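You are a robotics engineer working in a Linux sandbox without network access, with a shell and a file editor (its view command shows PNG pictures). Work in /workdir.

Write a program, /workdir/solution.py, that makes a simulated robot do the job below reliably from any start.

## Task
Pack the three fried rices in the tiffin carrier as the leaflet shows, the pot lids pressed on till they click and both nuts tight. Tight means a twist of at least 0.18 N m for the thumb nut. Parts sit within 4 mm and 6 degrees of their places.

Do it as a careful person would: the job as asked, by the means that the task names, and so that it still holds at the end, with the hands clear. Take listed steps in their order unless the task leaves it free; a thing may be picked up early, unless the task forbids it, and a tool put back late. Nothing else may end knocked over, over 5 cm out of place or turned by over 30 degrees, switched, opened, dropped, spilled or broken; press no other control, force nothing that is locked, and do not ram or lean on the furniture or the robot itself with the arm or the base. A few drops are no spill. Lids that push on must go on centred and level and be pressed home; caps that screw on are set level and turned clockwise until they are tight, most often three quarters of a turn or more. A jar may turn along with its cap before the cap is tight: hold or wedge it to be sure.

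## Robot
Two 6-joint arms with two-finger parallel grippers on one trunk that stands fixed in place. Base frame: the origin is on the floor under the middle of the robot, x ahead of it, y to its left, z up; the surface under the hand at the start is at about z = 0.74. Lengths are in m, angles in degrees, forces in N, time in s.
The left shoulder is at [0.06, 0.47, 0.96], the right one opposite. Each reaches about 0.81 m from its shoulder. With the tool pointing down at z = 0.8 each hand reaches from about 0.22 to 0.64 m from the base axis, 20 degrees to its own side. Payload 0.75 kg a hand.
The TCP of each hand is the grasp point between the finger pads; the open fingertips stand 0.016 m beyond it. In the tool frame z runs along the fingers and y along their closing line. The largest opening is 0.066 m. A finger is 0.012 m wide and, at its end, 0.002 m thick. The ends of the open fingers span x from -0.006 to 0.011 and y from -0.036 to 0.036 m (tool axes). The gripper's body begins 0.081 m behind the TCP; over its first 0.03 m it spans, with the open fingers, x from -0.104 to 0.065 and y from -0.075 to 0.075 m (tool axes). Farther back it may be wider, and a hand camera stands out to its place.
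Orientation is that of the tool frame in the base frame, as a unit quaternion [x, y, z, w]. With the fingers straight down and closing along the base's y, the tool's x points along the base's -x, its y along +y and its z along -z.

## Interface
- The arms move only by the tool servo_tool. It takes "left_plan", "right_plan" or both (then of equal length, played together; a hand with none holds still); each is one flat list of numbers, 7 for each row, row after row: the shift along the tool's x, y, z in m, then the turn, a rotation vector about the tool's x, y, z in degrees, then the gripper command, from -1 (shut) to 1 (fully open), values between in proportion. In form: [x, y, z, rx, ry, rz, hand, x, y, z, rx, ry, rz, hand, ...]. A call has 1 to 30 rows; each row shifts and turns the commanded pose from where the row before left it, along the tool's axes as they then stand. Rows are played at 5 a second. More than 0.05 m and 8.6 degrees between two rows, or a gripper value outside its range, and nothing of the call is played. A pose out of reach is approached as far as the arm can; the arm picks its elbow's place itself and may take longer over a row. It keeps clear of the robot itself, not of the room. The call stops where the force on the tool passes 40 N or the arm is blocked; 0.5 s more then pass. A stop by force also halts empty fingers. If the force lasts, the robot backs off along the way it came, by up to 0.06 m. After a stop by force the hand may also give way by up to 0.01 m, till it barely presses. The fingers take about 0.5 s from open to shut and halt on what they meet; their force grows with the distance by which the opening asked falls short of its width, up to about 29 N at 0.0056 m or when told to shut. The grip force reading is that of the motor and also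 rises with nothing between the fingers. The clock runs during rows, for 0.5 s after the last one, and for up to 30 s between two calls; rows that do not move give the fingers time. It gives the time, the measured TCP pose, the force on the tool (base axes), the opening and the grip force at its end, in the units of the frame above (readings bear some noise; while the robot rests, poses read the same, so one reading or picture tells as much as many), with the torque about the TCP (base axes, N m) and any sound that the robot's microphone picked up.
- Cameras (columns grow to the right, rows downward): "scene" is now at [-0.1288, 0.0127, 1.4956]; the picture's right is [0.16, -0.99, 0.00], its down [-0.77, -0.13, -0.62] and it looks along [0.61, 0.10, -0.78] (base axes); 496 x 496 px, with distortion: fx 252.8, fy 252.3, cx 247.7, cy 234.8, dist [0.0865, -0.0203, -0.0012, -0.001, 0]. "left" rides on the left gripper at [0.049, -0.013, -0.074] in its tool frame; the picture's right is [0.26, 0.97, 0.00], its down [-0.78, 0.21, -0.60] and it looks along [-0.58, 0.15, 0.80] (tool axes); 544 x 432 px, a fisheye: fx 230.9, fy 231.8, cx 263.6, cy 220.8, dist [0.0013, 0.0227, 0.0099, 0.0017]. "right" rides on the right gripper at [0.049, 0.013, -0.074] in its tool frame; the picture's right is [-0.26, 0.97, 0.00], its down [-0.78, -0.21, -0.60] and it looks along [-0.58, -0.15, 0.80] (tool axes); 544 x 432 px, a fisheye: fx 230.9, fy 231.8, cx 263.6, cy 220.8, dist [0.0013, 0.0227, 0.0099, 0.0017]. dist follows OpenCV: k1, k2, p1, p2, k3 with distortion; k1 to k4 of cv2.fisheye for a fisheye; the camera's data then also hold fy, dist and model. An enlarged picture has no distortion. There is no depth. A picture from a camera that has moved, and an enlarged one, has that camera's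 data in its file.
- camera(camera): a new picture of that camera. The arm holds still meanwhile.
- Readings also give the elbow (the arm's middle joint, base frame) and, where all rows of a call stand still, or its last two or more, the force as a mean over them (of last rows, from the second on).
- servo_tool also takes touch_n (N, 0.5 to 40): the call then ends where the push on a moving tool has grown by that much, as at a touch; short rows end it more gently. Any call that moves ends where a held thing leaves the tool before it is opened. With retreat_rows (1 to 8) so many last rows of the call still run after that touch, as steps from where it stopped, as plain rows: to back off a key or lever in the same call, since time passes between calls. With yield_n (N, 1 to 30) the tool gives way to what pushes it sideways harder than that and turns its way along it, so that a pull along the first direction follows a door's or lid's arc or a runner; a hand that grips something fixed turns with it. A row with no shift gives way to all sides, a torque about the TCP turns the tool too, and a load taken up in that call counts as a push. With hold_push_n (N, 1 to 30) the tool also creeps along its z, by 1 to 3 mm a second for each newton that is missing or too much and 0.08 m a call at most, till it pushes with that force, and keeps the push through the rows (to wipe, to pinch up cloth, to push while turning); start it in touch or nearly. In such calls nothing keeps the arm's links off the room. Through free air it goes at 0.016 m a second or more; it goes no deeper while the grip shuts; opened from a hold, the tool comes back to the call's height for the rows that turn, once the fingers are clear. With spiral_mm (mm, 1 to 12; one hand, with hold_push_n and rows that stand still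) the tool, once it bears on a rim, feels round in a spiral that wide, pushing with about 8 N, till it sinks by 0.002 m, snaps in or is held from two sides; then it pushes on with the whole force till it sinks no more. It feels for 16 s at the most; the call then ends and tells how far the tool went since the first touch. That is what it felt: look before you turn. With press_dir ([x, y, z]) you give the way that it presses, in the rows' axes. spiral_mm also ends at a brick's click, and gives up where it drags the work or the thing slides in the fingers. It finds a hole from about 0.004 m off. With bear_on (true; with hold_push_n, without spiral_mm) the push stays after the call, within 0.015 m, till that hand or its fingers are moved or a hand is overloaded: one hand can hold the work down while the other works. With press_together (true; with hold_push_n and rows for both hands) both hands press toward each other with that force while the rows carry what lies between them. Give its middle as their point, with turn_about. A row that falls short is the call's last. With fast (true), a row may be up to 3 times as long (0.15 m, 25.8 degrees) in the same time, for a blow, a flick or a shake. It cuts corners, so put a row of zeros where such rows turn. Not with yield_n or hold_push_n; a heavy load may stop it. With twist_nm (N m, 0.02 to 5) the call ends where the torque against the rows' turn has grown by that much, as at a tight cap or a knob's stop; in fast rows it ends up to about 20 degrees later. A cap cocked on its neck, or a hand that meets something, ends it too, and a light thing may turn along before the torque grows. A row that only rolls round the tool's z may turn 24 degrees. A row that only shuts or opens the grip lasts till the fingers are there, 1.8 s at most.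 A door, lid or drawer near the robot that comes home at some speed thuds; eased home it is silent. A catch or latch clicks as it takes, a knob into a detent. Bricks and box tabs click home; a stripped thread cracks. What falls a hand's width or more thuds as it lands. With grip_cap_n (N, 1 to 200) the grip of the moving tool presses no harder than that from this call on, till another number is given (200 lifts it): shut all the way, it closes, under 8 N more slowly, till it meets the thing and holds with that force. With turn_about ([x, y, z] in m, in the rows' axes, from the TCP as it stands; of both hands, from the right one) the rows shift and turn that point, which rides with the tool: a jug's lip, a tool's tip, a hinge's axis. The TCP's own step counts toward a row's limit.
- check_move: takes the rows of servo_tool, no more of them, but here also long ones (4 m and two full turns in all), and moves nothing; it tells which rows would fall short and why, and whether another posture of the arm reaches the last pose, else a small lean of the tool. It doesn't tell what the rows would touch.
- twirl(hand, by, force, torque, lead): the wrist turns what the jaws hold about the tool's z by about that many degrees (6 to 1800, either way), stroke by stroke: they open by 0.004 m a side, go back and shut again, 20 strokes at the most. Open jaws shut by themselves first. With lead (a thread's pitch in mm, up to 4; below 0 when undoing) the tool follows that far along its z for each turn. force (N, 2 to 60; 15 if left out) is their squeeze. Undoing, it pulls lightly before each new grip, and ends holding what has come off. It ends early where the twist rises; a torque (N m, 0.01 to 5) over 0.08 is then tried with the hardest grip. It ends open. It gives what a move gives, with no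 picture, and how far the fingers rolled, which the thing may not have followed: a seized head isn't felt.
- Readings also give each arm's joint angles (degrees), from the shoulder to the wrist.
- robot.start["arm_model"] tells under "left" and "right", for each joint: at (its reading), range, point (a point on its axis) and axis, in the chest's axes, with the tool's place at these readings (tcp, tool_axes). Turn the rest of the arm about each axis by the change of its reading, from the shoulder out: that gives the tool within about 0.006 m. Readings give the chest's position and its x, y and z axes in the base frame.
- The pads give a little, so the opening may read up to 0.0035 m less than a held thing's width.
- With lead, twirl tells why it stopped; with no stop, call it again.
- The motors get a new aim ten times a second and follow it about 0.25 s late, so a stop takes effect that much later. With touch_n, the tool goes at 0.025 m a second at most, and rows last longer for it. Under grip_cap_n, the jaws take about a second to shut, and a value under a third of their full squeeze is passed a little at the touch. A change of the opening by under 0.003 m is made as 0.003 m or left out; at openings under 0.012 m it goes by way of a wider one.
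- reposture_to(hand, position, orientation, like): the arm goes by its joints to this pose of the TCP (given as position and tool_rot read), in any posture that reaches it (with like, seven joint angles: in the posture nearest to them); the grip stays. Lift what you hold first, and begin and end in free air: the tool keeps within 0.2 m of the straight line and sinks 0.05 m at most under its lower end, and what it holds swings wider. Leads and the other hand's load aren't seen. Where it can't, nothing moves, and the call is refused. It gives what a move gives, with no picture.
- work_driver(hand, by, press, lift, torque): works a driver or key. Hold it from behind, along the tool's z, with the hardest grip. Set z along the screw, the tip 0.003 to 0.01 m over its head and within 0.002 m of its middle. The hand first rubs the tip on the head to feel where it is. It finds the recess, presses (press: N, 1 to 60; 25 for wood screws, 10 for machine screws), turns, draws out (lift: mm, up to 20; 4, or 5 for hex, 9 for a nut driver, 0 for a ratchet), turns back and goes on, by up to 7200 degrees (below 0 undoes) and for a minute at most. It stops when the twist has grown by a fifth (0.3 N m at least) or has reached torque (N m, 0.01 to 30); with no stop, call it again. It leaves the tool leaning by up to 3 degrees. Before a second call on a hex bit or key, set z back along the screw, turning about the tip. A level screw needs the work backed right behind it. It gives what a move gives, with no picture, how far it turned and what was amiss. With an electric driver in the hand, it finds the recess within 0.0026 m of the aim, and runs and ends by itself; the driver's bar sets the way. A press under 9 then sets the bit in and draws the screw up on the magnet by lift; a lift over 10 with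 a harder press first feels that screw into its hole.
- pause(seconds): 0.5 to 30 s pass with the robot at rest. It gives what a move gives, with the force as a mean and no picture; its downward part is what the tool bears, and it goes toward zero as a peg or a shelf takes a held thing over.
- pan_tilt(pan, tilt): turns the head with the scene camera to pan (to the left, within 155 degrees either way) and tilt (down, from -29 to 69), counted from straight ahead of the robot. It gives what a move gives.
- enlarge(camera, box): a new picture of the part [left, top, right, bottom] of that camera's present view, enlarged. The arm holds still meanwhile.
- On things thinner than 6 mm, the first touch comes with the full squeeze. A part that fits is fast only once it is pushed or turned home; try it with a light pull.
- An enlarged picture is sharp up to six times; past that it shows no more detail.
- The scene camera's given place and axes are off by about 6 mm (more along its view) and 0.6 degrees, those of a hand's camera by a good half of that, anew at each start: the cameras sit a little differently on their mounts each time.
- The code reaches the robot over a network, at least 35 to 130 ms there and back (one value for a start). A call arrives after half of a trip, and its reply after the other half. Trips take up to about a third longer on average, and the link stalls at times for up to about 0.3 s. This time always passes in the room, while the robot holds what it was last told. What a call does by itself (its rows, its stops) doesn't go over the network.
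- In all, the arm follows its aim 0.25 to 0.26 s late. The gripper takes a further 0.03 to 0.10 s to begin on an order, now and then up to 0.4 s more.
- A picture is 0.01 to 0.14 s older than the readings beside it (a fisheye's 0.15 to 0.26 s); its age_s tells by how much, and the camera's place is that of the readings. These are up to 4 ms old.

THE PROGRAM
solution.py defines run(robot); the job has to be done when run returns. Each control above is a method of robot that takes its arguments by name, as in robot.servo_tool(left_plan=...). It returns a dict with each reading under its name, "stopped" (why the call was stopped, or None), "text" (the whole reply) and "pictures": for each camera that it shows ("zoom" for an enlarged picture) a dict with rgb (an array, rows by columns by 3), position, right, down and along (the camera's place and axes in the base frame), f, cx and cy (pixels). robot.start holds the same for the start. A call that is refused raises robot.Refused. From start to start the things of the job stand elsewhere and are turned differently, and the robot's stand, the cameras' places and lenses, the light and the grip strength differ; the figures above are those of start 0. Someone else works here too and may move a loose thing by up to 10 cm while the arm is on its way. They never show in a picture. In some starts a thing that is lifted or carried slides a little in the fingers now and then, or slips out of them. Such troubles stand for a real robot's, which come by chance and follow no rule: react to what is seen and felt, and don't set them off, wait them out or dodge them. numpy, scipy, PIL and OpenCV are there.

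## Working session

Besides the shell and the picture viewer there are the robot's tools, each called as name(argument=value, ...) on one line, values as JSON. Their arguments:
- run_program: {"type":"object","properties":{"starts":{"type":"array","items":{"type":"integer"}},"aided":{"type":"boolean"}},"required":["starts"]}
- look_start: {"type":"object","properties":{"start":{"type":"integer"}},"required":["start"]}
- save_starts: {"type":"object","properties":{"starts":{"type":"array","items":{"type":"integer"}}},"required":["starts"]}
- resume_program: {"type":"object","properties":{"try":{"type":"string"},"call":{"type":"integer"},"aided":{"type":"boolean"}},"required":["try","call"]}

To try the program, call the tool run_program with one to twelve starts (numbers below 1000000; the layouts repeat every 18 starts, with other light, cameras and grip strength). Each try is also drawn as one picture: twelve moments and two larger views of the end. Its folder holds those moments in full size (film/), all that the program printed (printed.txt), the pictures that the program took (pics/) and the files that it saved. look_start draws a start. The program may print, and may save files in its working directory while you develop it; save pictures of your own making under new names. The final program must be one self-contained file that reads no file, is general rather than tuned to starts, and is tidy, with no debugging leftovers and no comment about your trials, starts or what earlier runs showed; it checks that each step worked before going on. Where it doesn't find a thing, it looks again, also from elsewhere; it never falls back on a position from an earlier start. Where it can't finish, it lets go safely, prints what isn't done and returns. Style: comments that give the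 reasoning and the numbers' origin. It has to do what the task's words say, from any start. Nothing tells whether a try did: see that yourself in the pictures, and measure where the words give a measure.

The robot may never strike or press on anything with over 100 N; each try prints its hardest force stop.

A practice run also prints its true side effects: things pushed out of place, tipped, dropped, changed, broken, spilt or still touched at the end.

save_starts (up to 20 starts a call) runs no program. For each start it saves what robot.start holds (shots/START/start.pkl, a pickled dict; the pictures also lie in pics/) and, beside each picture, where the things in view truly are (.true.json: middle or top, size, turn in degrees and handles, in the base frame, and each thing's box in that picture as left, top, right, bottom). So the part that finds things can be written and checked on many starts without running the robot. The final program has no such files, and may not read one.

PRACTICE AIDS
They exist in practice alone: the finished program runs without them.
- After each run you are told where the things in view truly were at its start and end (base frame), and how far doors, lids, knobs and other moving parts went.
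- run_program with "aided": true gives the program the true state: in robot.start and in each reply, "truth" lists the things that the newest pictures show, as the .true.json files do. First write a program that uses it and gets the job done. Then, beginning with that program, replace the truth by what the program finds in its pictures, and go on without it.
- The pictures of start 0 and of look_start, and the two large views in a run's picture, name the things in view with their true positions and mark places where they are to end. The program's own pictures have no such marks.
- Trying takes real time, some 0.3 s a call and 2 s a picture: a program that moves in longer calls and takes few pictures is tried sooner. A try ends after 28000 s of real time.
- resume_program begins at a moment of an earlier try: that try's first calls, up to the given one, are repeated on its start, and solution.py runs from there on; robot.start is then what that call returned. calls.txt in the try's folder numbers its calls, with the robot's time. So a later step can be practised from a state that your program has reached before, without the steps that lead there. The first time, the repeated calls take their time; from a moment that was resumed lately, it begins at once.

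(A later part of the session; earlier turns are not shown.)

```bash
cd /workdir && cat dev/kin.py dev/shapes_param.py dev/util.py dev/env.py dev/mk.sh dev/e3.py
```

```text
import numpy as np, pickle, time
from scipy.spatial.transform import Rotation as Rot
np.set_printoptions(precision=4,suppress=True,linewidth=170)
SIDE={'left':-1.,'right':1.}
SH={'left':np.array([.06,.47,.96]),'right':np.array([.06,-.47,.96])}
LU=np.hypot(.06,.3);AU=np.arctan2(.06,.3);LF=.3;LT=.1997
def Rx(a): c,s=np.cos(a),np.sin(a);return np.array([[1,0,0],[0,c,-s],[0,s,c]])
def Ry(a): c,s=np.cos(a),np.sin(a);return np.array([[c,0,s],[0,1,0],[-s,0,c]])
def Rz(a): c,s=np.cos(a),np.sin(a);return np.array([[c,-s,0],[s,c,0],[0,0,1]])
def mk(R,p):
    T=np.eye(4);T[:3,:3]=R;T[:3,3]=p;return T
def inv(T): return mk(T[:3,:3].T,-T[:3,:3].T@T[:3,3])
def rv(R): return Rot.from_matrix(R).as_rotvec()
def ex(v): return Rot.from_rotvec(v).as_matrix()
def fk(h,q,full=False):
    s=SIDE[h];A=Rz(s*q[0]);e=SH[h]+A@Ry(q[1])@[.06,0,.3];B=A@Ry(q[1]+q[2]);w=e+B[:,2]*LF
    C=B@Rz(s*q[3]);D=C@Ry(q[4])@Rz(s*q[5]);T=mk(D,w+D[:,2]*LT)
    if full: return T,[SH[h],SH[h],e,w,w,w],[s*A[:,2],A[:,1],A[:,1],s*B[:,2],C[:,1],s*D[:,2]]
    return T
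def jac(h,q):
    T,P,A=fk(h,q,True)
    return np.array([np.r_[np.cross(a,T[:3,3]-p),a] for p,a in zip(P,A)]).T
def ik(h,T):
    s=SIDE[h];w=T[:3,3]-T[:3,2]*LT-SH[h];d=np.linalg.norm(w)
    if d>LU+LF-1e-4: return None
    az=np.arctan2(w[1],w[0]);th=np.arctan2(np.hypot(w[0],w[1]),w[2])
    a=np.arccos((LU*LU+d*d-LF*LF)/(2*LU*d));b=np.arccos((LF*LF+d*d-LU*LU)/(2*LF*d))
    q2=th-a-AU;q3=th+b-q2
    M=(Rz(az)@Ry(q2+q3)).T@T[:3,:3]
    return np.array([s*az,q2,q3,s*np.arctan2(M[1,2],M[0,2]),np.arccos(np.clip(M[2,2],-1,1)),s*np.arctan2(M[2,1],-M[2,0])])
def pose(r,h): return mk(Rot.from_quat(r[h+'_tool_rot']).as_matrix(),r[h+'_position'])
def readq(r,h):
    q=np.radians(np.array(r[h+'_joint angles'])[[0,1,3,4,5,6]]);q0=q.copy();T1=pose(r,h)
    T,P,A=fk(h,q,True);J=jac(h,q)
    Je=np.zeros((3,6));Je[:,0]=np.cross(A[0],P[2]-P[0]);Je[:,1]=np.cross(A[1],P[2]-P[0])
    M=np.vstack([J[:3]/1e-4,J[3:]/1e-3,Je/1e-4,np.eye(6)/8e-4])
    b=np.r_[(T1[:3,3]-T[:3,3])/1e-4,rv(T1[:3,:3]@T[:3,:3].T)/1e-3,(r[h+'_elbow']-P[2])/1e-4,np.zeros(6)]
    return q+np.linalg.lstsq(M,b,rcond=None)[0]
def tool(az,tilt,roll=0):
    """fingers lean by tilt toward azimuth az; roll about own axis (deg)"""
    return Rz(np.radians(az))@Ry(np.radians(180-tilt))@Rz(np.radians(roll))
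class Arm:
    def __init__(s,robot,h):
        s.r=robot;s.h=h;s.last=robot.start;s.cmd=pose(s.last,h);s.g=1.
    def rows(s,Ts,g=None):
        out=[];c=s.cmd
        for T in Ts:
            D=inv(c)@T;out+=[*map(float,D[:3,3]),*map(float,np.degrees(rv(D[:3,:3]))),float(s.g if g is None else g)];c=T
        return out
    def play(s,Ts,g=None,**k):
        if g is not None:s.g=g
        for i in range(0,len(Ts),30):
            s.last=s.r.servo_tool(**{s.h+'_plan':s.rows(Ts[i:i+30])},**k);s.cmd=Ts[i:i+30][-1]
            if s.last['stopped']:
                print('STOP',s.last['stopped']);break
        return s.last
    def line(s,A,B,step=.04,ang=8):
        v=rv(A[:3,:3].T@B[:3,:3]);n=int(max(1,np.ceil(np.linalg.norm(B[:3,3]-A[:3,3])/step),np.ceil(np.degrees(np.linalg.norm(v))/ang)))
        return [mk(A[:3,:3]@ex(v*t),A[:3,3]+t*(B[:3,3]-A[:3,3])) for t in np.arange(1,n+1)/n]
    def go(s,*Ts,g=None,step=.04,**k):
        P=[];c=s.cmd
        for T in Ts:P+=s.line(c,T,step);c=T
        return s.play(P,g,**k)
DIM=dict(tR=.06,tRi=.058,tH=.05,tZ0=.004,wRo=.0215,wRi=.0195,wZ=.033,rice=.028,lugZ=.047,lugT=.003,lugW=.012,lugE=.089,lugH=.0066,rodY=.076,
 pR=.018,pRi=.0165,pH=.034,pZ0=.003,cR=.021,cH=.0095,cRt=.0205,lR=.06,lZ0=.005,lZ1=.008,lZ2=.012,kR=.01,kZ=.03,
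 fX=.04,plR=.066,plZ=.004,ringR=.0595,ringRi=.057,ringZ=.007,rodR=.005,rodZ=.171,tipR=.003,tipZ=.188,tipZ0=.172,tipRt=.002,lobe=.0135,
 hX0=.073,hX1=.091,hY=.04,hZ=.07,hoX=.082,ho1=.028,ho2=.007,hoR=.0045,slY=-.026,slW=.0065,slT=.003,plX=.0905,plY=.038,
 rX0=.12,rX1=.15,rY0=-.375,rY1=-.235,rZ=.045,bX=.17,bY=.41,bT=.009,
 haW=.011,haT=.003,haE=.089,haH=.0035,grX=.045,grZ=.045,grW=.007,grZ0=.031,
 nR=.013,nZ0=.005,nZ1=.014,nC=.008,nH=.003)
def outline(s,circles,z):
    n=len(circles);an=[]
    for i in range(n):
        (x0,y0,r0),(x1,y1,r1)=circles[i],circles[(i+1)%n]
        a=np.arctan2(y1-y0,x1-x0)-np.arccos((r0-r1)/np.hypot(x1-x0,y1-y0));an.append(a);u=heading(a)
        s.line(np.array([x0,y0,z])+r0*u,np.array([x1,y1,z])+r1*u)
    for i,(x,y,r) in enumerate(circles):
        s.circle(r,z,(x,y),(deg(an[i-1]),deg(an[i-1]+(an[i]-an[i-1])%(2*np.pi))))
def build(d,step=.00097):
    d=type('D',(),d);S={}
    s=S['tier']=Shape(step)
    s.circle(d.tR,d.tH-.0005,tag='rim');s.circle(d.tRi,d.tH-.0005,tag='rim');s.circle(d.tR,d.tZ0);s.sides(d.tR,d.tZ0,d.tR,d.tH-.004)
    s.circle(d.wRo,d.wZ);s.circle(d.wRi,d.wZ)
    s.tube(d.tR,d.tZ0,d.tH-.0005,bore=d.tRi);s.tube(d.tR,d.tZ0,d.rice)
    for k in(-1,1):
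        for y in(-d.lugW,d.lugW): s.line([k*.062,y,d.lugZ],[k*(d.lugE-.004),y,d.lugZ],'lug')
        s.line([k*d.lugE,-d.lugW+.004,d.lugZ],[k*d.lugE,d.lugW-.004,d.lugZ],'lug')
        for y in(-d.lugW,d.lugW): s.line([k*.062,y,d.lugZ-d.lugT],[k*(d.lugE-.004),y,d.lugZ-d.lugT],'lug')
        s.circle(d.lugH,d.lugZ,(k*d.rodY,0),tag='lug')
        s.box([min(k*.059,k*d.lugE),-d.lugW,d.lugZ-d.lugT],[max(k*.059,k*d.lugE),d.lugW,d.lugZ])
    s=S['pot']=Shape(step)
    s.circle(d.pR,d.pH);s.circle(d.pRi,d.pH);s.circle(d.pR,d.pZ0);s.sides(d.pR,d.pZ0,d.pR,d.pH);s.tube(d.pR,0,d.pH)
    s=S['cap']=Shape(step)
    s.circle(d.cRt,d.cH);s.circle(d.cR,0);s.sides(d.cR,0,d.cR,d.cH);s.tube(d.cR,0,d.cH)
    s=S['lid']=Shape(step)
    s.circle(d.lR,d.lZ0);s.circle(d.lR-.0005,d.lZ1);s.tube(d.lR,d.lZ0,d.lZ1);s.circle(d.kR,d.kZ);s.circle(d.kR,d.lZ2);s.sides(d.kR,d.lZ2,d.kR,d.kZ);s.tube(d.kR,d.lZ0,d.kZ)
    s=S['frame']=Shape(step)
    s.circle(d.ringR,d.ringZ);s.circle(d.ringRi,d.ringZ)
    outline(s,[(0,0,d.plR),(0,-d.rodY,d.lobe),(d.plX,-d.plY,.004),(d.plX,d.plY,.004),(0,d.rodY,d.lobe)],d.plZ)
    for k in(-1,1):
        at=(0,k*d.rodY)
        s.sides(d.rodR,d.plZ,d.rodR,d.rodZ,at);s.sides(d.tipR,d.tipZ0,d.tipR,d.tipZ-.002,at);s.circle(d.tipRt,d.tipZ,at);s.circle(d.rodR,d.plZ,at);s.circle(d.rodR,d.rodZ,at)
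        s.tube(d.rodR,0,d.rodZ,at);s.tube(d.tipR,0,d.tipZ-.002,at)
    for x in(d.hX0,d.hX1): s.line([x,-d.hY+.004,d.hZ],[x,d.hY-.004,d.hZ])
    for y in(-d.hY,d.hY): s.line([d.hX0+.004,y,d.hZ],[d.hX1-.004,y,d.hZ])
    s.line([d.hX0,-d.hY+.004,d.plZ],[d.hX0,d.hY-.004,d.plZ])
    s.circle(d.hoR,d.hZ,(d.hoX,d.ho1));s.circle(d.hoR,d.hZ,(d.hoX,d.ho2))
    for k in(-1,1):
        s.line([d.hoX+k*d.slT,d.slY-d.slW,d.hZ],[d.hoX+k*d.slT,d.slY+d.slW,d.hZ]);s.line([d.hoX-d.slT,d.slY+k*d.slW,d.hZ],[d.hoX+d.slT,d.slY+k*d.slW,d.hZ])
    s.box([d.hX0,-d.hY,0],[d.hX1,d.hY,d.hZ])
    s=S['board']=Shape(.0029)
    for k in(-1,1):
        s.line([k*d.bX,-d.bY,0],[k*d.bX,d.bY,0]);s.line([-d.bX,k*d.bY,0],[d.bX,k*d.bY,0])
    s.line([-d.bX,-d.bY,-d.bT],[-d.bX,d.bY,-d.bT]);s.box([-d.bX,-d.bY,-d.bT],[d.bX,d.bY,0])
    for z in(0,d.rZ):
        for x in(d.rX0,d.rX1): s.line([x,d.rY0,z],[x,d.rY1,z])
        for y in(d.rY0,d.rY1): s.line([d.rX0,y,z],[d.rX1,y,z])
    for x in(d.rX0,d.rX1):
        for y in(d.rY0,d.rY1): s.line([x,y,0],[x,y,d.rZ])
    s.box([d.rX0,d.rY0,0],[d.rX1,d.rY1,d.rZ])
    s=S['handle']=Shape(step)
    for k in(-1,1):
        s.line([-d.haE+.006,k*d.haW,d.haT],[d.haE-.006,k*d.haW,d.haT]);s.line([k*d.haE,-.005,d.haT],[k*d.haE,.005,d.haT]);s.circle(d.haH,d.haT,(k*d.rodY,0))
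        for j in(-1,1): s.line([k*d.grX,j*d.grW,d.haT],[k*d.grX,j*d.grW,d.grZ])
        s.line([k*d.grX,-d.grW,d.grZ],[k*d.grX,d.grW,d.grZ])
    s.box([-d.haE,-d.haW,0],[d.haE,d.haW,d.haT]);s.box([-d.grX,-d.grW,d.grZ0],[d.grX,d.grW,d.grZ])
    s=S['nut']=Shape(step)
    s.circle(d.nR,d.nZ1);s.circle(d.nR,d.nZ0);s.sides(d.nR,d.nZ0,d.nR,d.nZ1);s.circle(d.nH,d.nZ1);s.circle(d.nC,0);s.sides(d.nC,0,d.nC,d.nZ0);s.tube(d.nR,d.nZ0,d.nZ1);s.tube(d.nC,0,d.nZ1)
    return S
KIND={'tier':'tier','pot':'pot','pot lid':'cap','carrier lid':'lid','carrier handle':'handle','thumb nut':'nut'}
def world(truth,S):
    th=[]
    for t in truth:
        k=KIND.get(t['name']) or KIND.get(t['name'].split()[-1])
        if k and not t['tilt']:
            th.append(Thing(t['name'],S[k],pose([*t['centre'][:2],.749],rot_z(rad(t['yaw'])))));th[-1].kind=k
    lid=[t for t in th if t.kind=='lid'][0].p
    B=np.array([lid[0]+.1,lid[1]+.165,.749])
    for k,p in(('board',B),('frame',B+[DIM['fX'],0,0])):
        th.append(Thing(k,S[k],pose(p)));th[-1].kind=k
    return th
def rough_gripper(w=.066):
    s=Shape()
    for k in(-1,1):
        s.hull([[x,k*(w/2+y),z] for x,y,z in [(-.008,-.004,.02),(.013,-.004,.02),(-.008,.006,.02),(.013,.006,.02),(-.025,-.004,-.08),(.025,-.004,-.08),(-.025,.04,-.08),(.025,.04,-.08),(-.02,.035,-.04),(.02,.035,-.04)]])
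    s.box([-.03,-.08,-.11],[.03,.08,-.075])
    return s
import glob,json,pickle,time,sys,os
from PIL import Image
def load_pic(path):
    p=json.load(open(path[:-4]+'.json'));p['rgb']=np.array(Image.open(path).convert('RGB'));return p
def draw(view,things,blockers=(),scale=2,gap=3,gain=1.0,crop=None,col=(0,255,255)):
    f=Fit([view],things,[],blockers);f.pick(gap)
    im=cv2.resize(np.clip(view.rgb*float(gain),0,255).astype(np.uint8),None,fx=scale,fy=scale,interpolation=cv2.INTER_CUBIC)
    for v,o,uv,n,J in f.linearise():
        for u in ((uv+.5)*scale).astype(int):
            if 0<=u[1]<im.shape[0] and 0<=u[0]<im.shape[1]: im[u[1]-(scale>2):u[1]+1,u[0]-(scale>2):u[0]+1]=col
    if crop is not None:
        c=(np.array(crop)*scale).astype(int);im=im[max(c[1],0):c[3],max(c[0],0):c[2]]
    return im
def sheet(ims,out,cols=2):
    h=max(i.shape[0] for i in ims);w=max(i.shape[1] for i in ims);M=np.zeros((h*((len(ims)+cols-1)//cols),w*cols,3),np.uint8)
    for k,i in enumerate(ims): M[k//cols*h:k//cols*h+i.shape[0],k%cols*w:k%cols*w+i.shape[1]]=i
    Image.fromarray(M).save(out)
np.set_printoptions(precision=4,suppress=True,linewidth=170)
import glob as _g
for _f in sorted(_g.glob('/workdir/src/*.py')): exec(compile(open(_f).read(),_f,'exec'))
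exec(open('/workdir/dev/util.py').read())
#!/bin/bash
cd /workdir
(sed 's/def pose(/def kpose(/; s/T1=pose(/T1=kpose(/; s/s.cmd=pose(/s.cmd=kpose(/' dev/kin.py; cat src/*.py dev/shapes_param.py $1) > solution.py
DIM.update(lugZ=.047,hX0=.073,hX1=.091,hoX=.082,slY=-.026,rY0=-.375,wZ=.033)
def run(robot):
    L=Arm(robot,'left');R=Arm(robot,'right');log=[];t0=time.time()
    S=build(DIM);W=world(robot.start['truth'],S);F=W[-1].p
    def rec(tag,r,**k): 
        log.append((tag,L.cmd.copy(),R.cmd.copy(),r,k));return r
    rec('start',robot.start)
    def up(A,z): T=A.cmd.copy();T[2,3]=max(z,T[2,3]);return T
    def park(A): A.go(up(A,1.05),mk(tool(0,0),[.25,-.55*SIDE[A.h],1.05]))
    park(L);park(R)
    rec('park',robot.pan_tilt(pan=3,tilt=45))
    sv=View(rec('scene',robot.camera(camera='scene'))['pictures']['scene'])
    def zoom(v,cam,c,half,tag='zoom'):
        c=np.array(c);u=v.project(c[None])[0];k=v.f[0]*half/norm(c-v.T[:3,3])
        b=[int(max(0,u[0]-k)),int(max(0,u[1]-k)),int(min(v.width,u[0]+k)),int(min(v.height,u[1]+k))]
        try: return rec(tag,robot.enlarge(camera=cam,box=b),cam=cam)
        except robot.Refused as e: print(e)
    for dy in(-.3,0,.3):zoom(sv,'scene',F+[-.04,dy,0.03],.2)
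    def look(A):
        r=rec('pic',robot.camera(camera=A.h),read=A.last,h=A.h);v=View(r['pictures'][A.h]);Tt=kpose(A.last,A.h);g=Thing('g',rough_gripper(),Tt)
        Fit([v],W,[Freedom([v,g],Tt[:3,3],spread(8,3))],[g]).search().refine();return v,g
    if abs(robot.start['left_position'][0]-.3152)<.002:
        for A,p,az,ti,zs in ((L,(.39,.15,.95),-40,35,[((.444,.106,.93),.02)]),(L,(.50,.04,.935),-40,20,[((.526,.03,.82),.05),((.444,.03,.75),.09)]),(L,(.28,.353,.85),-30,0,[((.264,.353,.79),.09)]),
            (L,(.44,.42,.81),-15,40,[((.531,.365,.78),.08)]),(L,(.32,.22,.81),-45,35,[((.354,.19,.77),.03),((.314,.12,.755),.03)]),
            (R,(.26,-.21,.80),55,40,[((.304,-.135,.76),.07)]),(R,(.42,-.15,.84),55,35,[((.493,-.1,.77),.09)]),(R,(.27,-.38,.79),30,35,[((.297,-.35,.755),.02)]),(R,(.47,-.33,.90),20,45,[((.539,-.3,.87),.08),((.539,-.3,.79),.06)])):
            T=mk(tool(az,ti),p);A.go(up(A,1.03),mk(T[:3,:3],[p[0],p[1],1.03]),T);v,g=look(A)
            for c,hf in zs: zoom(v,A.h,c,hf)
            zoom(sv,'scene',T[:3,3]-T[:3,2]*.06,.14)
            if p[0]==.32:park(L)
        # tier by the rim
        T=mk(tool(0,0),(.399-.0,-.27-.059,.86));R.go(up(R,1.0),T,g=0.);v,g=look(R)
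        e=twist_to(kpose(R.last,'right'),g.T);print('err',e)
        T2=mk(rot(-e[3:])@T[:3,:3],T[:3,3]-e[:3]+(R.cmd[:3,3]-kpose(R.last,'right')[:3,3]))
        R.go(T2);look(R);R.go(shifted(T2,[0,0,-.06]),step=.02);look(R);r=R.play([R.cmd]*3,g=-1);print(r['right_width'],r['right_finger_force'],r['right_contact_force']);look(R)
        r=R.go(shifted(T2,[0,0,0]),step=.015);r=rec('pause',robot.pause(seconds=1));print(r['text']);R.last=r;look(R);zoom(sv,'scene',(.399,-.29,.86),.14)
        r=R.go(shifted(T2,[0,0,-.062]),step=.015);look(R);R.play([R.cmd]*2,g=0);R.go(shifted(T2,[0,0,.1]))
        # push the rod
        T=mk(tool(55,35),(.444,-.075,.82));R.go(mk(T[:3,:3],(.42,-.11,1.0)),shifted(T,(-.025,-.01,0)),g=-1);v,g=look(R)
        e=twist_to(kpose(R.last,'right'),g.T);print('err',e)
        T=mk(T[:3,:3],np.array((.444,-.046,.815))-e[:3]-.035*heading(rad(55))+(R.cmd[:3,3]-kpose(R.last,'right')[:3,3]));R.go(T,g=-.8);look(R)
        r=R.go(shifted(T,.045*heading(rad(55))),step=.005);print(r['text']);look(R);zoom(sv,'scene',F+[0,0,.08],.14)
    else:
        rng=np.random.default_rng(int(robot.start['left_position'][0]*1e4))
        for A in (L,R):
            s=-SIDE[A.h];n=0
            while n<16:
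                p=[F[0]+rng.uniform(-.22,-.09),F[1]+s*rng.uniform(-.05,.38),rng.uniform(.9,1.02)]
                az=deg(np.arctan2(p[1]-SH[A.h][1],p[0]-.06))+rng.uniform(-50,50);ti=rng.uniform(0,45);T=mk(tool(az,ti,rng.uniform(-40,40)),p);q=ik(A.h,T)
                if q is None or deg(q[4])<22 or deg(q[2])<25 or abs(deg(q[3]))>80: continue
                n+=1;rec('go',A.go(T));rec('pic',robot.camera(camera=A.h),read=A.last,h=A.h)
            T=mk(tool(-s*40,20),[F[0]-.1,F[1]+s*.12,.95]);q=ik(A.h,T);A.go(T)
            for d in ([1,1,1,1,1,1],[-1,-1,-1,-1,-1,-1],[1,-1,1,-1,1,-1],[-1,1,-1,1,-1,1],[1,1,-1,-1,-1,1],[-1,-1,1,1,1,-1]):
                rec('back',A.play([fk(A.h,q+rad(np.array(d)*k)) for k in (1.5,3,3,1.5,0)]));rec('pic',robot.camera(camera=A.h),read=A.last,h=A.h,d=d)
            for g in (0,-.6,-1,1):
                A.play([A.cmd],g=g);rec('fing',robot.camera(camera=A.h),read=A.last,h=A.h)
            park(A)
    pickle.dump(log,open('log.pkl','wb'))
    print('t',time.time()-t0)
```

```bash
cd /workdir && cat dev/err.py dev/dims.py && cat runs/005_start3/printed.txt | head -80 && ls runs/005_start3/pics | grep png | tr '\n' ' '
```

```text
exec(open('/workdir/dev/env.py').read());import kin
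D=pickle.load(open('/workdir/tmp/poses.pkl','rb'))
MASS=[(1,.8,.5),(2,.5,.4),(2,.3,.85),(5,.9,.45)]
def grav(h,q):
    T,P,A=kin.fk(h,q,True);c=[(P[1]+.6*(P[2]-P[1]),.8,1),(P[2]+.45*(P[3]-P[2]),.75,2),(P[3]+.4*(T[:3,3]-P[3]),.9,5)]
    return np.array([sum(np.cross(p-P[j],[0,0,-9.8*m])@A[j] for p,m,k in c if k>=j) for j in range(6)])
def feats(h,q,kinds,d=None):
    J=kin.jac(h,q);T=kin.fk(h,q);C=[];sd=[]
    def add(c,s):C.append(c);sd.append(s)
    for j in range(6):add(J[:,j],rad(3))
    R=T[:3,:3]
    for k in range(3):add(np.r_[R[:,k],0,0,0],.003);add(np.r_[0,0,0,R[:,k]],rad(.5))
    if 'g' in kinds:
        g=grav(h,q)
        for j in (1,2,3,4):add(J[:,j]*g[j],rad(1) if j<3 else rad(3))
    if 'b' in kinds:
        for k in np.eye(3):add(np.r_[k,0,0,0],.005);add(np.r_[np.cross(k,T[:3,3]-kin.SH[h]),k],rad(1))
    if 's' in kinds:
        for j in range(6):add(J[:,j]*np.sin(q[j]),rad(2));add(J[:,j]*np.cos(q[j]),rad(2))
    if '2' in kinds:
        for j in range(6):add(J[:,j]*np.sin(2*q[j]),rad(2));add(J[:,j]*np.cos(2*q[j]),rad(2))
    if 'l' in kinds:
        _,P,A=kin.fk(h,q,True);add(np.r_[unit(P[2]-P[1]),0,0,0],.002);add(np.r_[unit(P[3]-P[2]),0,0,0],.002)
    if 'k' in kinds:
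        for j in range(6):add(J[:,j]*d[j],rad(.5))
    return np.array(C).T*sd,np.array(sd)
if __name__=='__main__':
 for run,st,L in D:
  if st==3:continue
  for h in('left','right'):
    X=[x for x in L if x['h']==h];Q=[kin.readq(x['rd'],h) for x in X];E=np.array([twist_to(kin.fk(h,q),x['true']) for q,x in zip(Q,X)])
    print(st,h)
    for x,q,e in zip(X,Q,E):
        if x['d'] and st==11:print('   ',x['d'],(e[:3]*1e3).round(1),deg(np.linalg.solve(kin.jac(h,q),e)).round(2))
    dd=[np.sign(kin.ik(h,x['cmd'])-q) for x,q in zip(X,Q)]
    w=np.r_[[1e3/.7]*3,[1/rad(.15)]*3]
    for kinds in('','g','b','gb','s','k','gk','gsk'):
        F=[feats(h,q,kinds,d) for q,d in zip(Q,dd)];A=np.vstack([f[0]*w[:,None] for f in F]);b=(E*w).ravel()
        th=np.linalg.solve(A.T@A+np.eye(A.shape[1]),A.T@b);r=(b-A@th).reshape(-1,6)/w
        print('  %-4s'%kinds,(r[:,:3].std(0)*1e3).round(2),deg(r[:,3:].std(0)).round(2),deg(th*F[0][1])[np.r_[0:6,12:len(th)]].round(2) if kinds in('gk',) else '')
exec(open('/workdir/dev/env.py').read());exec(open('/workdir/dev/shapes_param.py').read())
import kin
from scipy.spatial import cKDTree
PIXEL_ORIGIN=float(sys.argv[1])
S=build(DIM);groups=[]
for run,st in [(5,3),(5,8),(5,11),(5,16),(4,3)]:
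    log=pickle.load(open(f'/workdir/runs/00{run}_start{st}/log.pkl','rb'))
    W=world(log[0][3]['truth'],S);cur=None;gs=[];sc=[]
    for i,e in enumerate(log):
        tag,r=e[0],e[3];k=e[4] if run==5 else {}
        if (run,st)==(5,3) and tag=='pic' and k['h']=='right' and k['read']['time']>47: break
        if tag=='pic':
            h=list(r['pictures'])[0];rd=k.get('read') or log[i-1][3];Tt=kin.pose(rd,h)
            gs.append(dict(views=[View(r['pictures'][h])],g=[Thing('g',rough_gripper(),Tt)],h=h,rd=rd,k=k,cmd=e[1] if h=='left' else e[2]))
        elif tag=='zoom' and k.get('cam') in('left','right'): gs[-1].setdefault('more',[]).append(View(r['pictures']['zoom']))
        elif tag=='zoom' and not gs: sc.append(View(r['pictures']['zoom']))
    for G in gs:
        v=G['views'][0];g=G['g'][0];f=Fit([v],W,[Freedom([v,g],g.p,spread(8,3.5))],[g]).search().refine();G['score']=f.score;v._maps={}
        for z in G.get('more',[]): z.T=v.T.copy();G['views'].append(z)
    Fit(sc,W,[Freedom(sc,sc[0].T[:3,3],spread(6,.6))]).search().refine()
    for v in sc:v._maps={}
    gs.append(dict(views=sc,g=[],score=1));groups.append((run,st,W,[g for g in gs if g['score']>.5]))
    print(st,np.round([g['score'] for g in gs],2).min(),len(gs))
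names=[k for k in DIM if k not in('fX','rice','grZ0','bY','tH','pH','kZ','lugE','haE','nZ1')]
for it in range(5):
    S=build(DIM);SP={n:build({**DIM,n:DIM[n]+1e-7}) for n in names}
    H=np.eye(len(names))*1.0;b=np.zeros(len(names));tot=[]
    for run,st,W,gs in groups:
        for t in W:t.shape=S[t.kind]
        fr=[Freedom([t],t.p,spread((1,1,0),(0,0,1))) for t in W if t.kind!='board']
        fr+=[Freedom(G['views']+G['g'],G['views'][0].T[:3,3],spread(3,1)) for G in gs]
        nx=sum(f.root.shape[1] for f in fr);nb=sum(f.root.shape[1] for f in fr[:len(W)-1]);AA=np.eye(nx+len(names));AA[nx:,nx:]=0;bb=np.zeros(nx+len(names))
        for gi,G in enumerate(gs):
            f=Fit(G['views'],W,fr[:len(W)-1]+[fr[len(W)-1+gi]],G['g'],gap=3);f.pick(3)
            idx=np.r_[np.arange(nb),nb+6*gi+np.arange(6),nx+np.arange(len(names))]
            for (view,owner,uv,n,J),(_,_,P,D,_) in zip(f.linearise(),f.picked):
                JD=np.zeros((len(uv),len(names)));pxmm=np.zeros(len(uv))
                for k,t in enumerate(W):
                    m=owner==k
                    if not m.any():continue
                    eye=apply(inv(t.T),view.T[:3,3]);P0=t.shape.edges(eye)[0];ii=cKDTree(P0).query(P[m])[1]
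                    pxmm[m]=view.f[0]*1e-3/norm(apply(t.T,P[m])-view.T[:3,3],axis=1)
                    for j,nm in enumerate(names):
                        s2=SP[nm][t.kind]
                        if len(s2.points)==len(t.shape.points) and np.array_equal(s2.points,t.shape.points) and str(s2.cones)==str(t.shape.cones):continue
                        P1=s2.edges(eye)[0]
                        if len(P1)==len(P0): JD[m,j]=((view.project(apply(t.T,P1[ii]))-uv[m])*n[m]).sum(1)*1e4
                w=np.maximum(.7,pxmm*(.7,.5,.4,.3,.3)[it]);place,stn=edge_peaks(view,uv,n,12)
                like=stn*np.exp(-.5*(place/w[:,None])**2);T=like.sum(1);wt=T/(T+.15)/w**2*np.minimum(1,pxmm)**2;tg=(like*place).sum(1)/(T+1e-9);tot.append(T.clip(0,1))
                A=np.c_[np.einsum('ni,nij->nj',n,J),JD];AA[np.ix_(idx,idx)]+=A.T@(A*wt[:,None]);bb[idx]+=A.T@(wt*tg)
        K=np.linalg.solve(AA[:nx,:nx],np.c_[AA[:nx,nx:],bb[:nx]]);H+=AA[nx:,nx:]-AA[nx:,:nx]@K[:,:-1];b+=bb[nx:]-AA[nx:,:nx]@K[:,-1]
        gs[0]['upd']=(Fit([],W,fr),K)
    dd=np.linalg.solve(H,b)*1.3
    for run,st,W,gs in groups:
        f,K=gs[0]['upd'];f.move_to(K[:,-1]-K[:,:-1]@dd)
    for n,d in zip(names,dd):DIM[n]+=d*1e-3
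    print(it,np.concatenate(tot).mean())
print(' '.join(f'{n}={DIM[n]*1e3:.2f}' for n in names))
print([(W[-1].p-W[-2].p) for _,_,W,_ in groups])
pickle.dump([(run,st,[dict(h=G['h'],rd=G['rd'],d=G['k'].get('d'),cmd=G['cmd'],true=G['g'][0].T,cam=G['views'][0].T) for G in gs if G['g']]) for run,st,W,gs in groups],open('/workdir/tmp/poses.pkl','wb'))
pickle.dump(DIM,open('/workdir/tmp/dim.pkl','wb'))
S=build(DIM);W=groups[0][2]
for t in W:t.shape=S[t.kind]
sheet([draw(v,W,G['g'],scale=1) for G in groups[0][3] if G['g'] for v in G['views'][1:]][:9],'/workdir/tmp/a.png',3)
err [-0.0082 -0.0014  0.0091  0.0269 -0.0136 -0.0598]
0.0 22.3 [-15.2, -5.2, 33.8]
time: 61.0
left_position: [0.2468, 0.55, 1.0919]
left_tool_rot: [-0.002, 1.0, -0.008, 0.005]
left_contact_force: [-0.9, -0.2, 0.2]
left_mean force: [-1.06, -0.82, -0.4]
left_wrist_torque: [-0.01, -0.02, 0.02]
left_width: 0.0661
left_finger_force: 0.1
left_joint angles: [-24.2, -29.2, 0.0, 111.4, 1.1, 97.7, -23.9]
left_elbow: [-0.0259, 0.431, 1.2512]
right_position: [0.4949, -0.2725, 0.8276]
right_tool_rot: [-0.246, 0.969, 0.017, 0.015]
right_contact_force: [3.7, 2.2, -3.9]
right_mean force: [3.41, 1.72, -3.44]
right_wrist_torque: [0.02, -0.2, 0.05]
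right_width: 0.0
right_finger_force: 21.2
right_joint angles: [23.7, 32.8, 0.0, 87.8, 2.0, 57.5, -6.0]
right_elbow: [0.255, -0.384, 1.1801]
chest position: [-0.0, -0.0001, 0.9602]
chest axes: [[1.0, 0.0, 0.0], [0.0, 1.0, 0.0], [0.0, 0.0, 1.0]]
head pan, tilt: [2.9, 44.9]
err [-0.003  -0.0072  0.0081  0.0349  0.0335 -0.054 ]
STOP stopped in row 7 (right hand): the arm was blocked (hand on something outside); the commanded pose is now the measured one
time: 74.8
left_position: [0.2468, 0.5502, 1.0917]
left_tool_rot: [-0.002, 1.0, -0.008, 0.004]
left_contact_force: [-1.3, -0.2, 0.1]
left_wrist_torque: [-0.02, -0.04, -0.02]
left_width: 0.0661
left_finger_force: 0.1
left_joint angles: [-24.2, -29.2, 0.0, 111.4, 1.1, 97.7, -23.9]
left_elbow: [-0.0259, 0.431, 1.2512]
right_position: [0.5202, 0.0463, 0.8585]
right_tool_rot: [-0.597, 0.71, 0.206, 0.312]
right_contact_force: [-6.3, -5.4, -0.1]
right_wrist_torque: [0.12, -0.1, -0.15]
right_width: 0.0059
right_finger_force: 0.1
right_joint angles: [42.4, 55.1, 0.0, 50.4, 33.7, 40.1, -57.3]
right_elbow: [0.2669, -0.2811, 1.083]
right joints allow a turn about the tool's z of: [230.0, -110.0]
the right wrist leant on something, up to 36 N
chest position: [-0.0001, 0.0001, 0.96]
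chest axes: [[1.0, 0.0, 0.0001], [0.0, 1.0, 0.0], [-0.0001, 0.0, 1.0]]
head pan, tilt: [2.9, 44.9]
stops so far: 1
stopped in row 7 (right hand): the arm was blocked (hand on something outside); the commanded pose is now the measured one
t 177.40781211853027
000_left.png 000_right.png 000_scene.png 005_scene.png 006_zoom.png 007_zoom.png 008_zoom.png 010_left.png 011_zoom.png 012_zoom.png 015_left.png 016_zoom.png 017_zoom.png 018_zoom.png 021_left.png 022_zoom.png 023_zoom.png 026_left.png 027_zoom.png 028_zoom.png 031_left.png 032_zoom.png 033_zoom.png 034_zoom.png 038_right.png 039_zoom.png 040_zoom.png 042_right.png 043_zoom.png 044_zoom.png 046_right.png 047_zoom.png 048_zoom.png 051_right.png 052_zoom.png 053_zoom.png 054_zoom.png 056_right.png 059_right.png 061_right.png 063_right.png 067_right.png 068_zoom.png 070_right.png 076_right.png 078_right.png 080_right.png 081_zoom.png 
```

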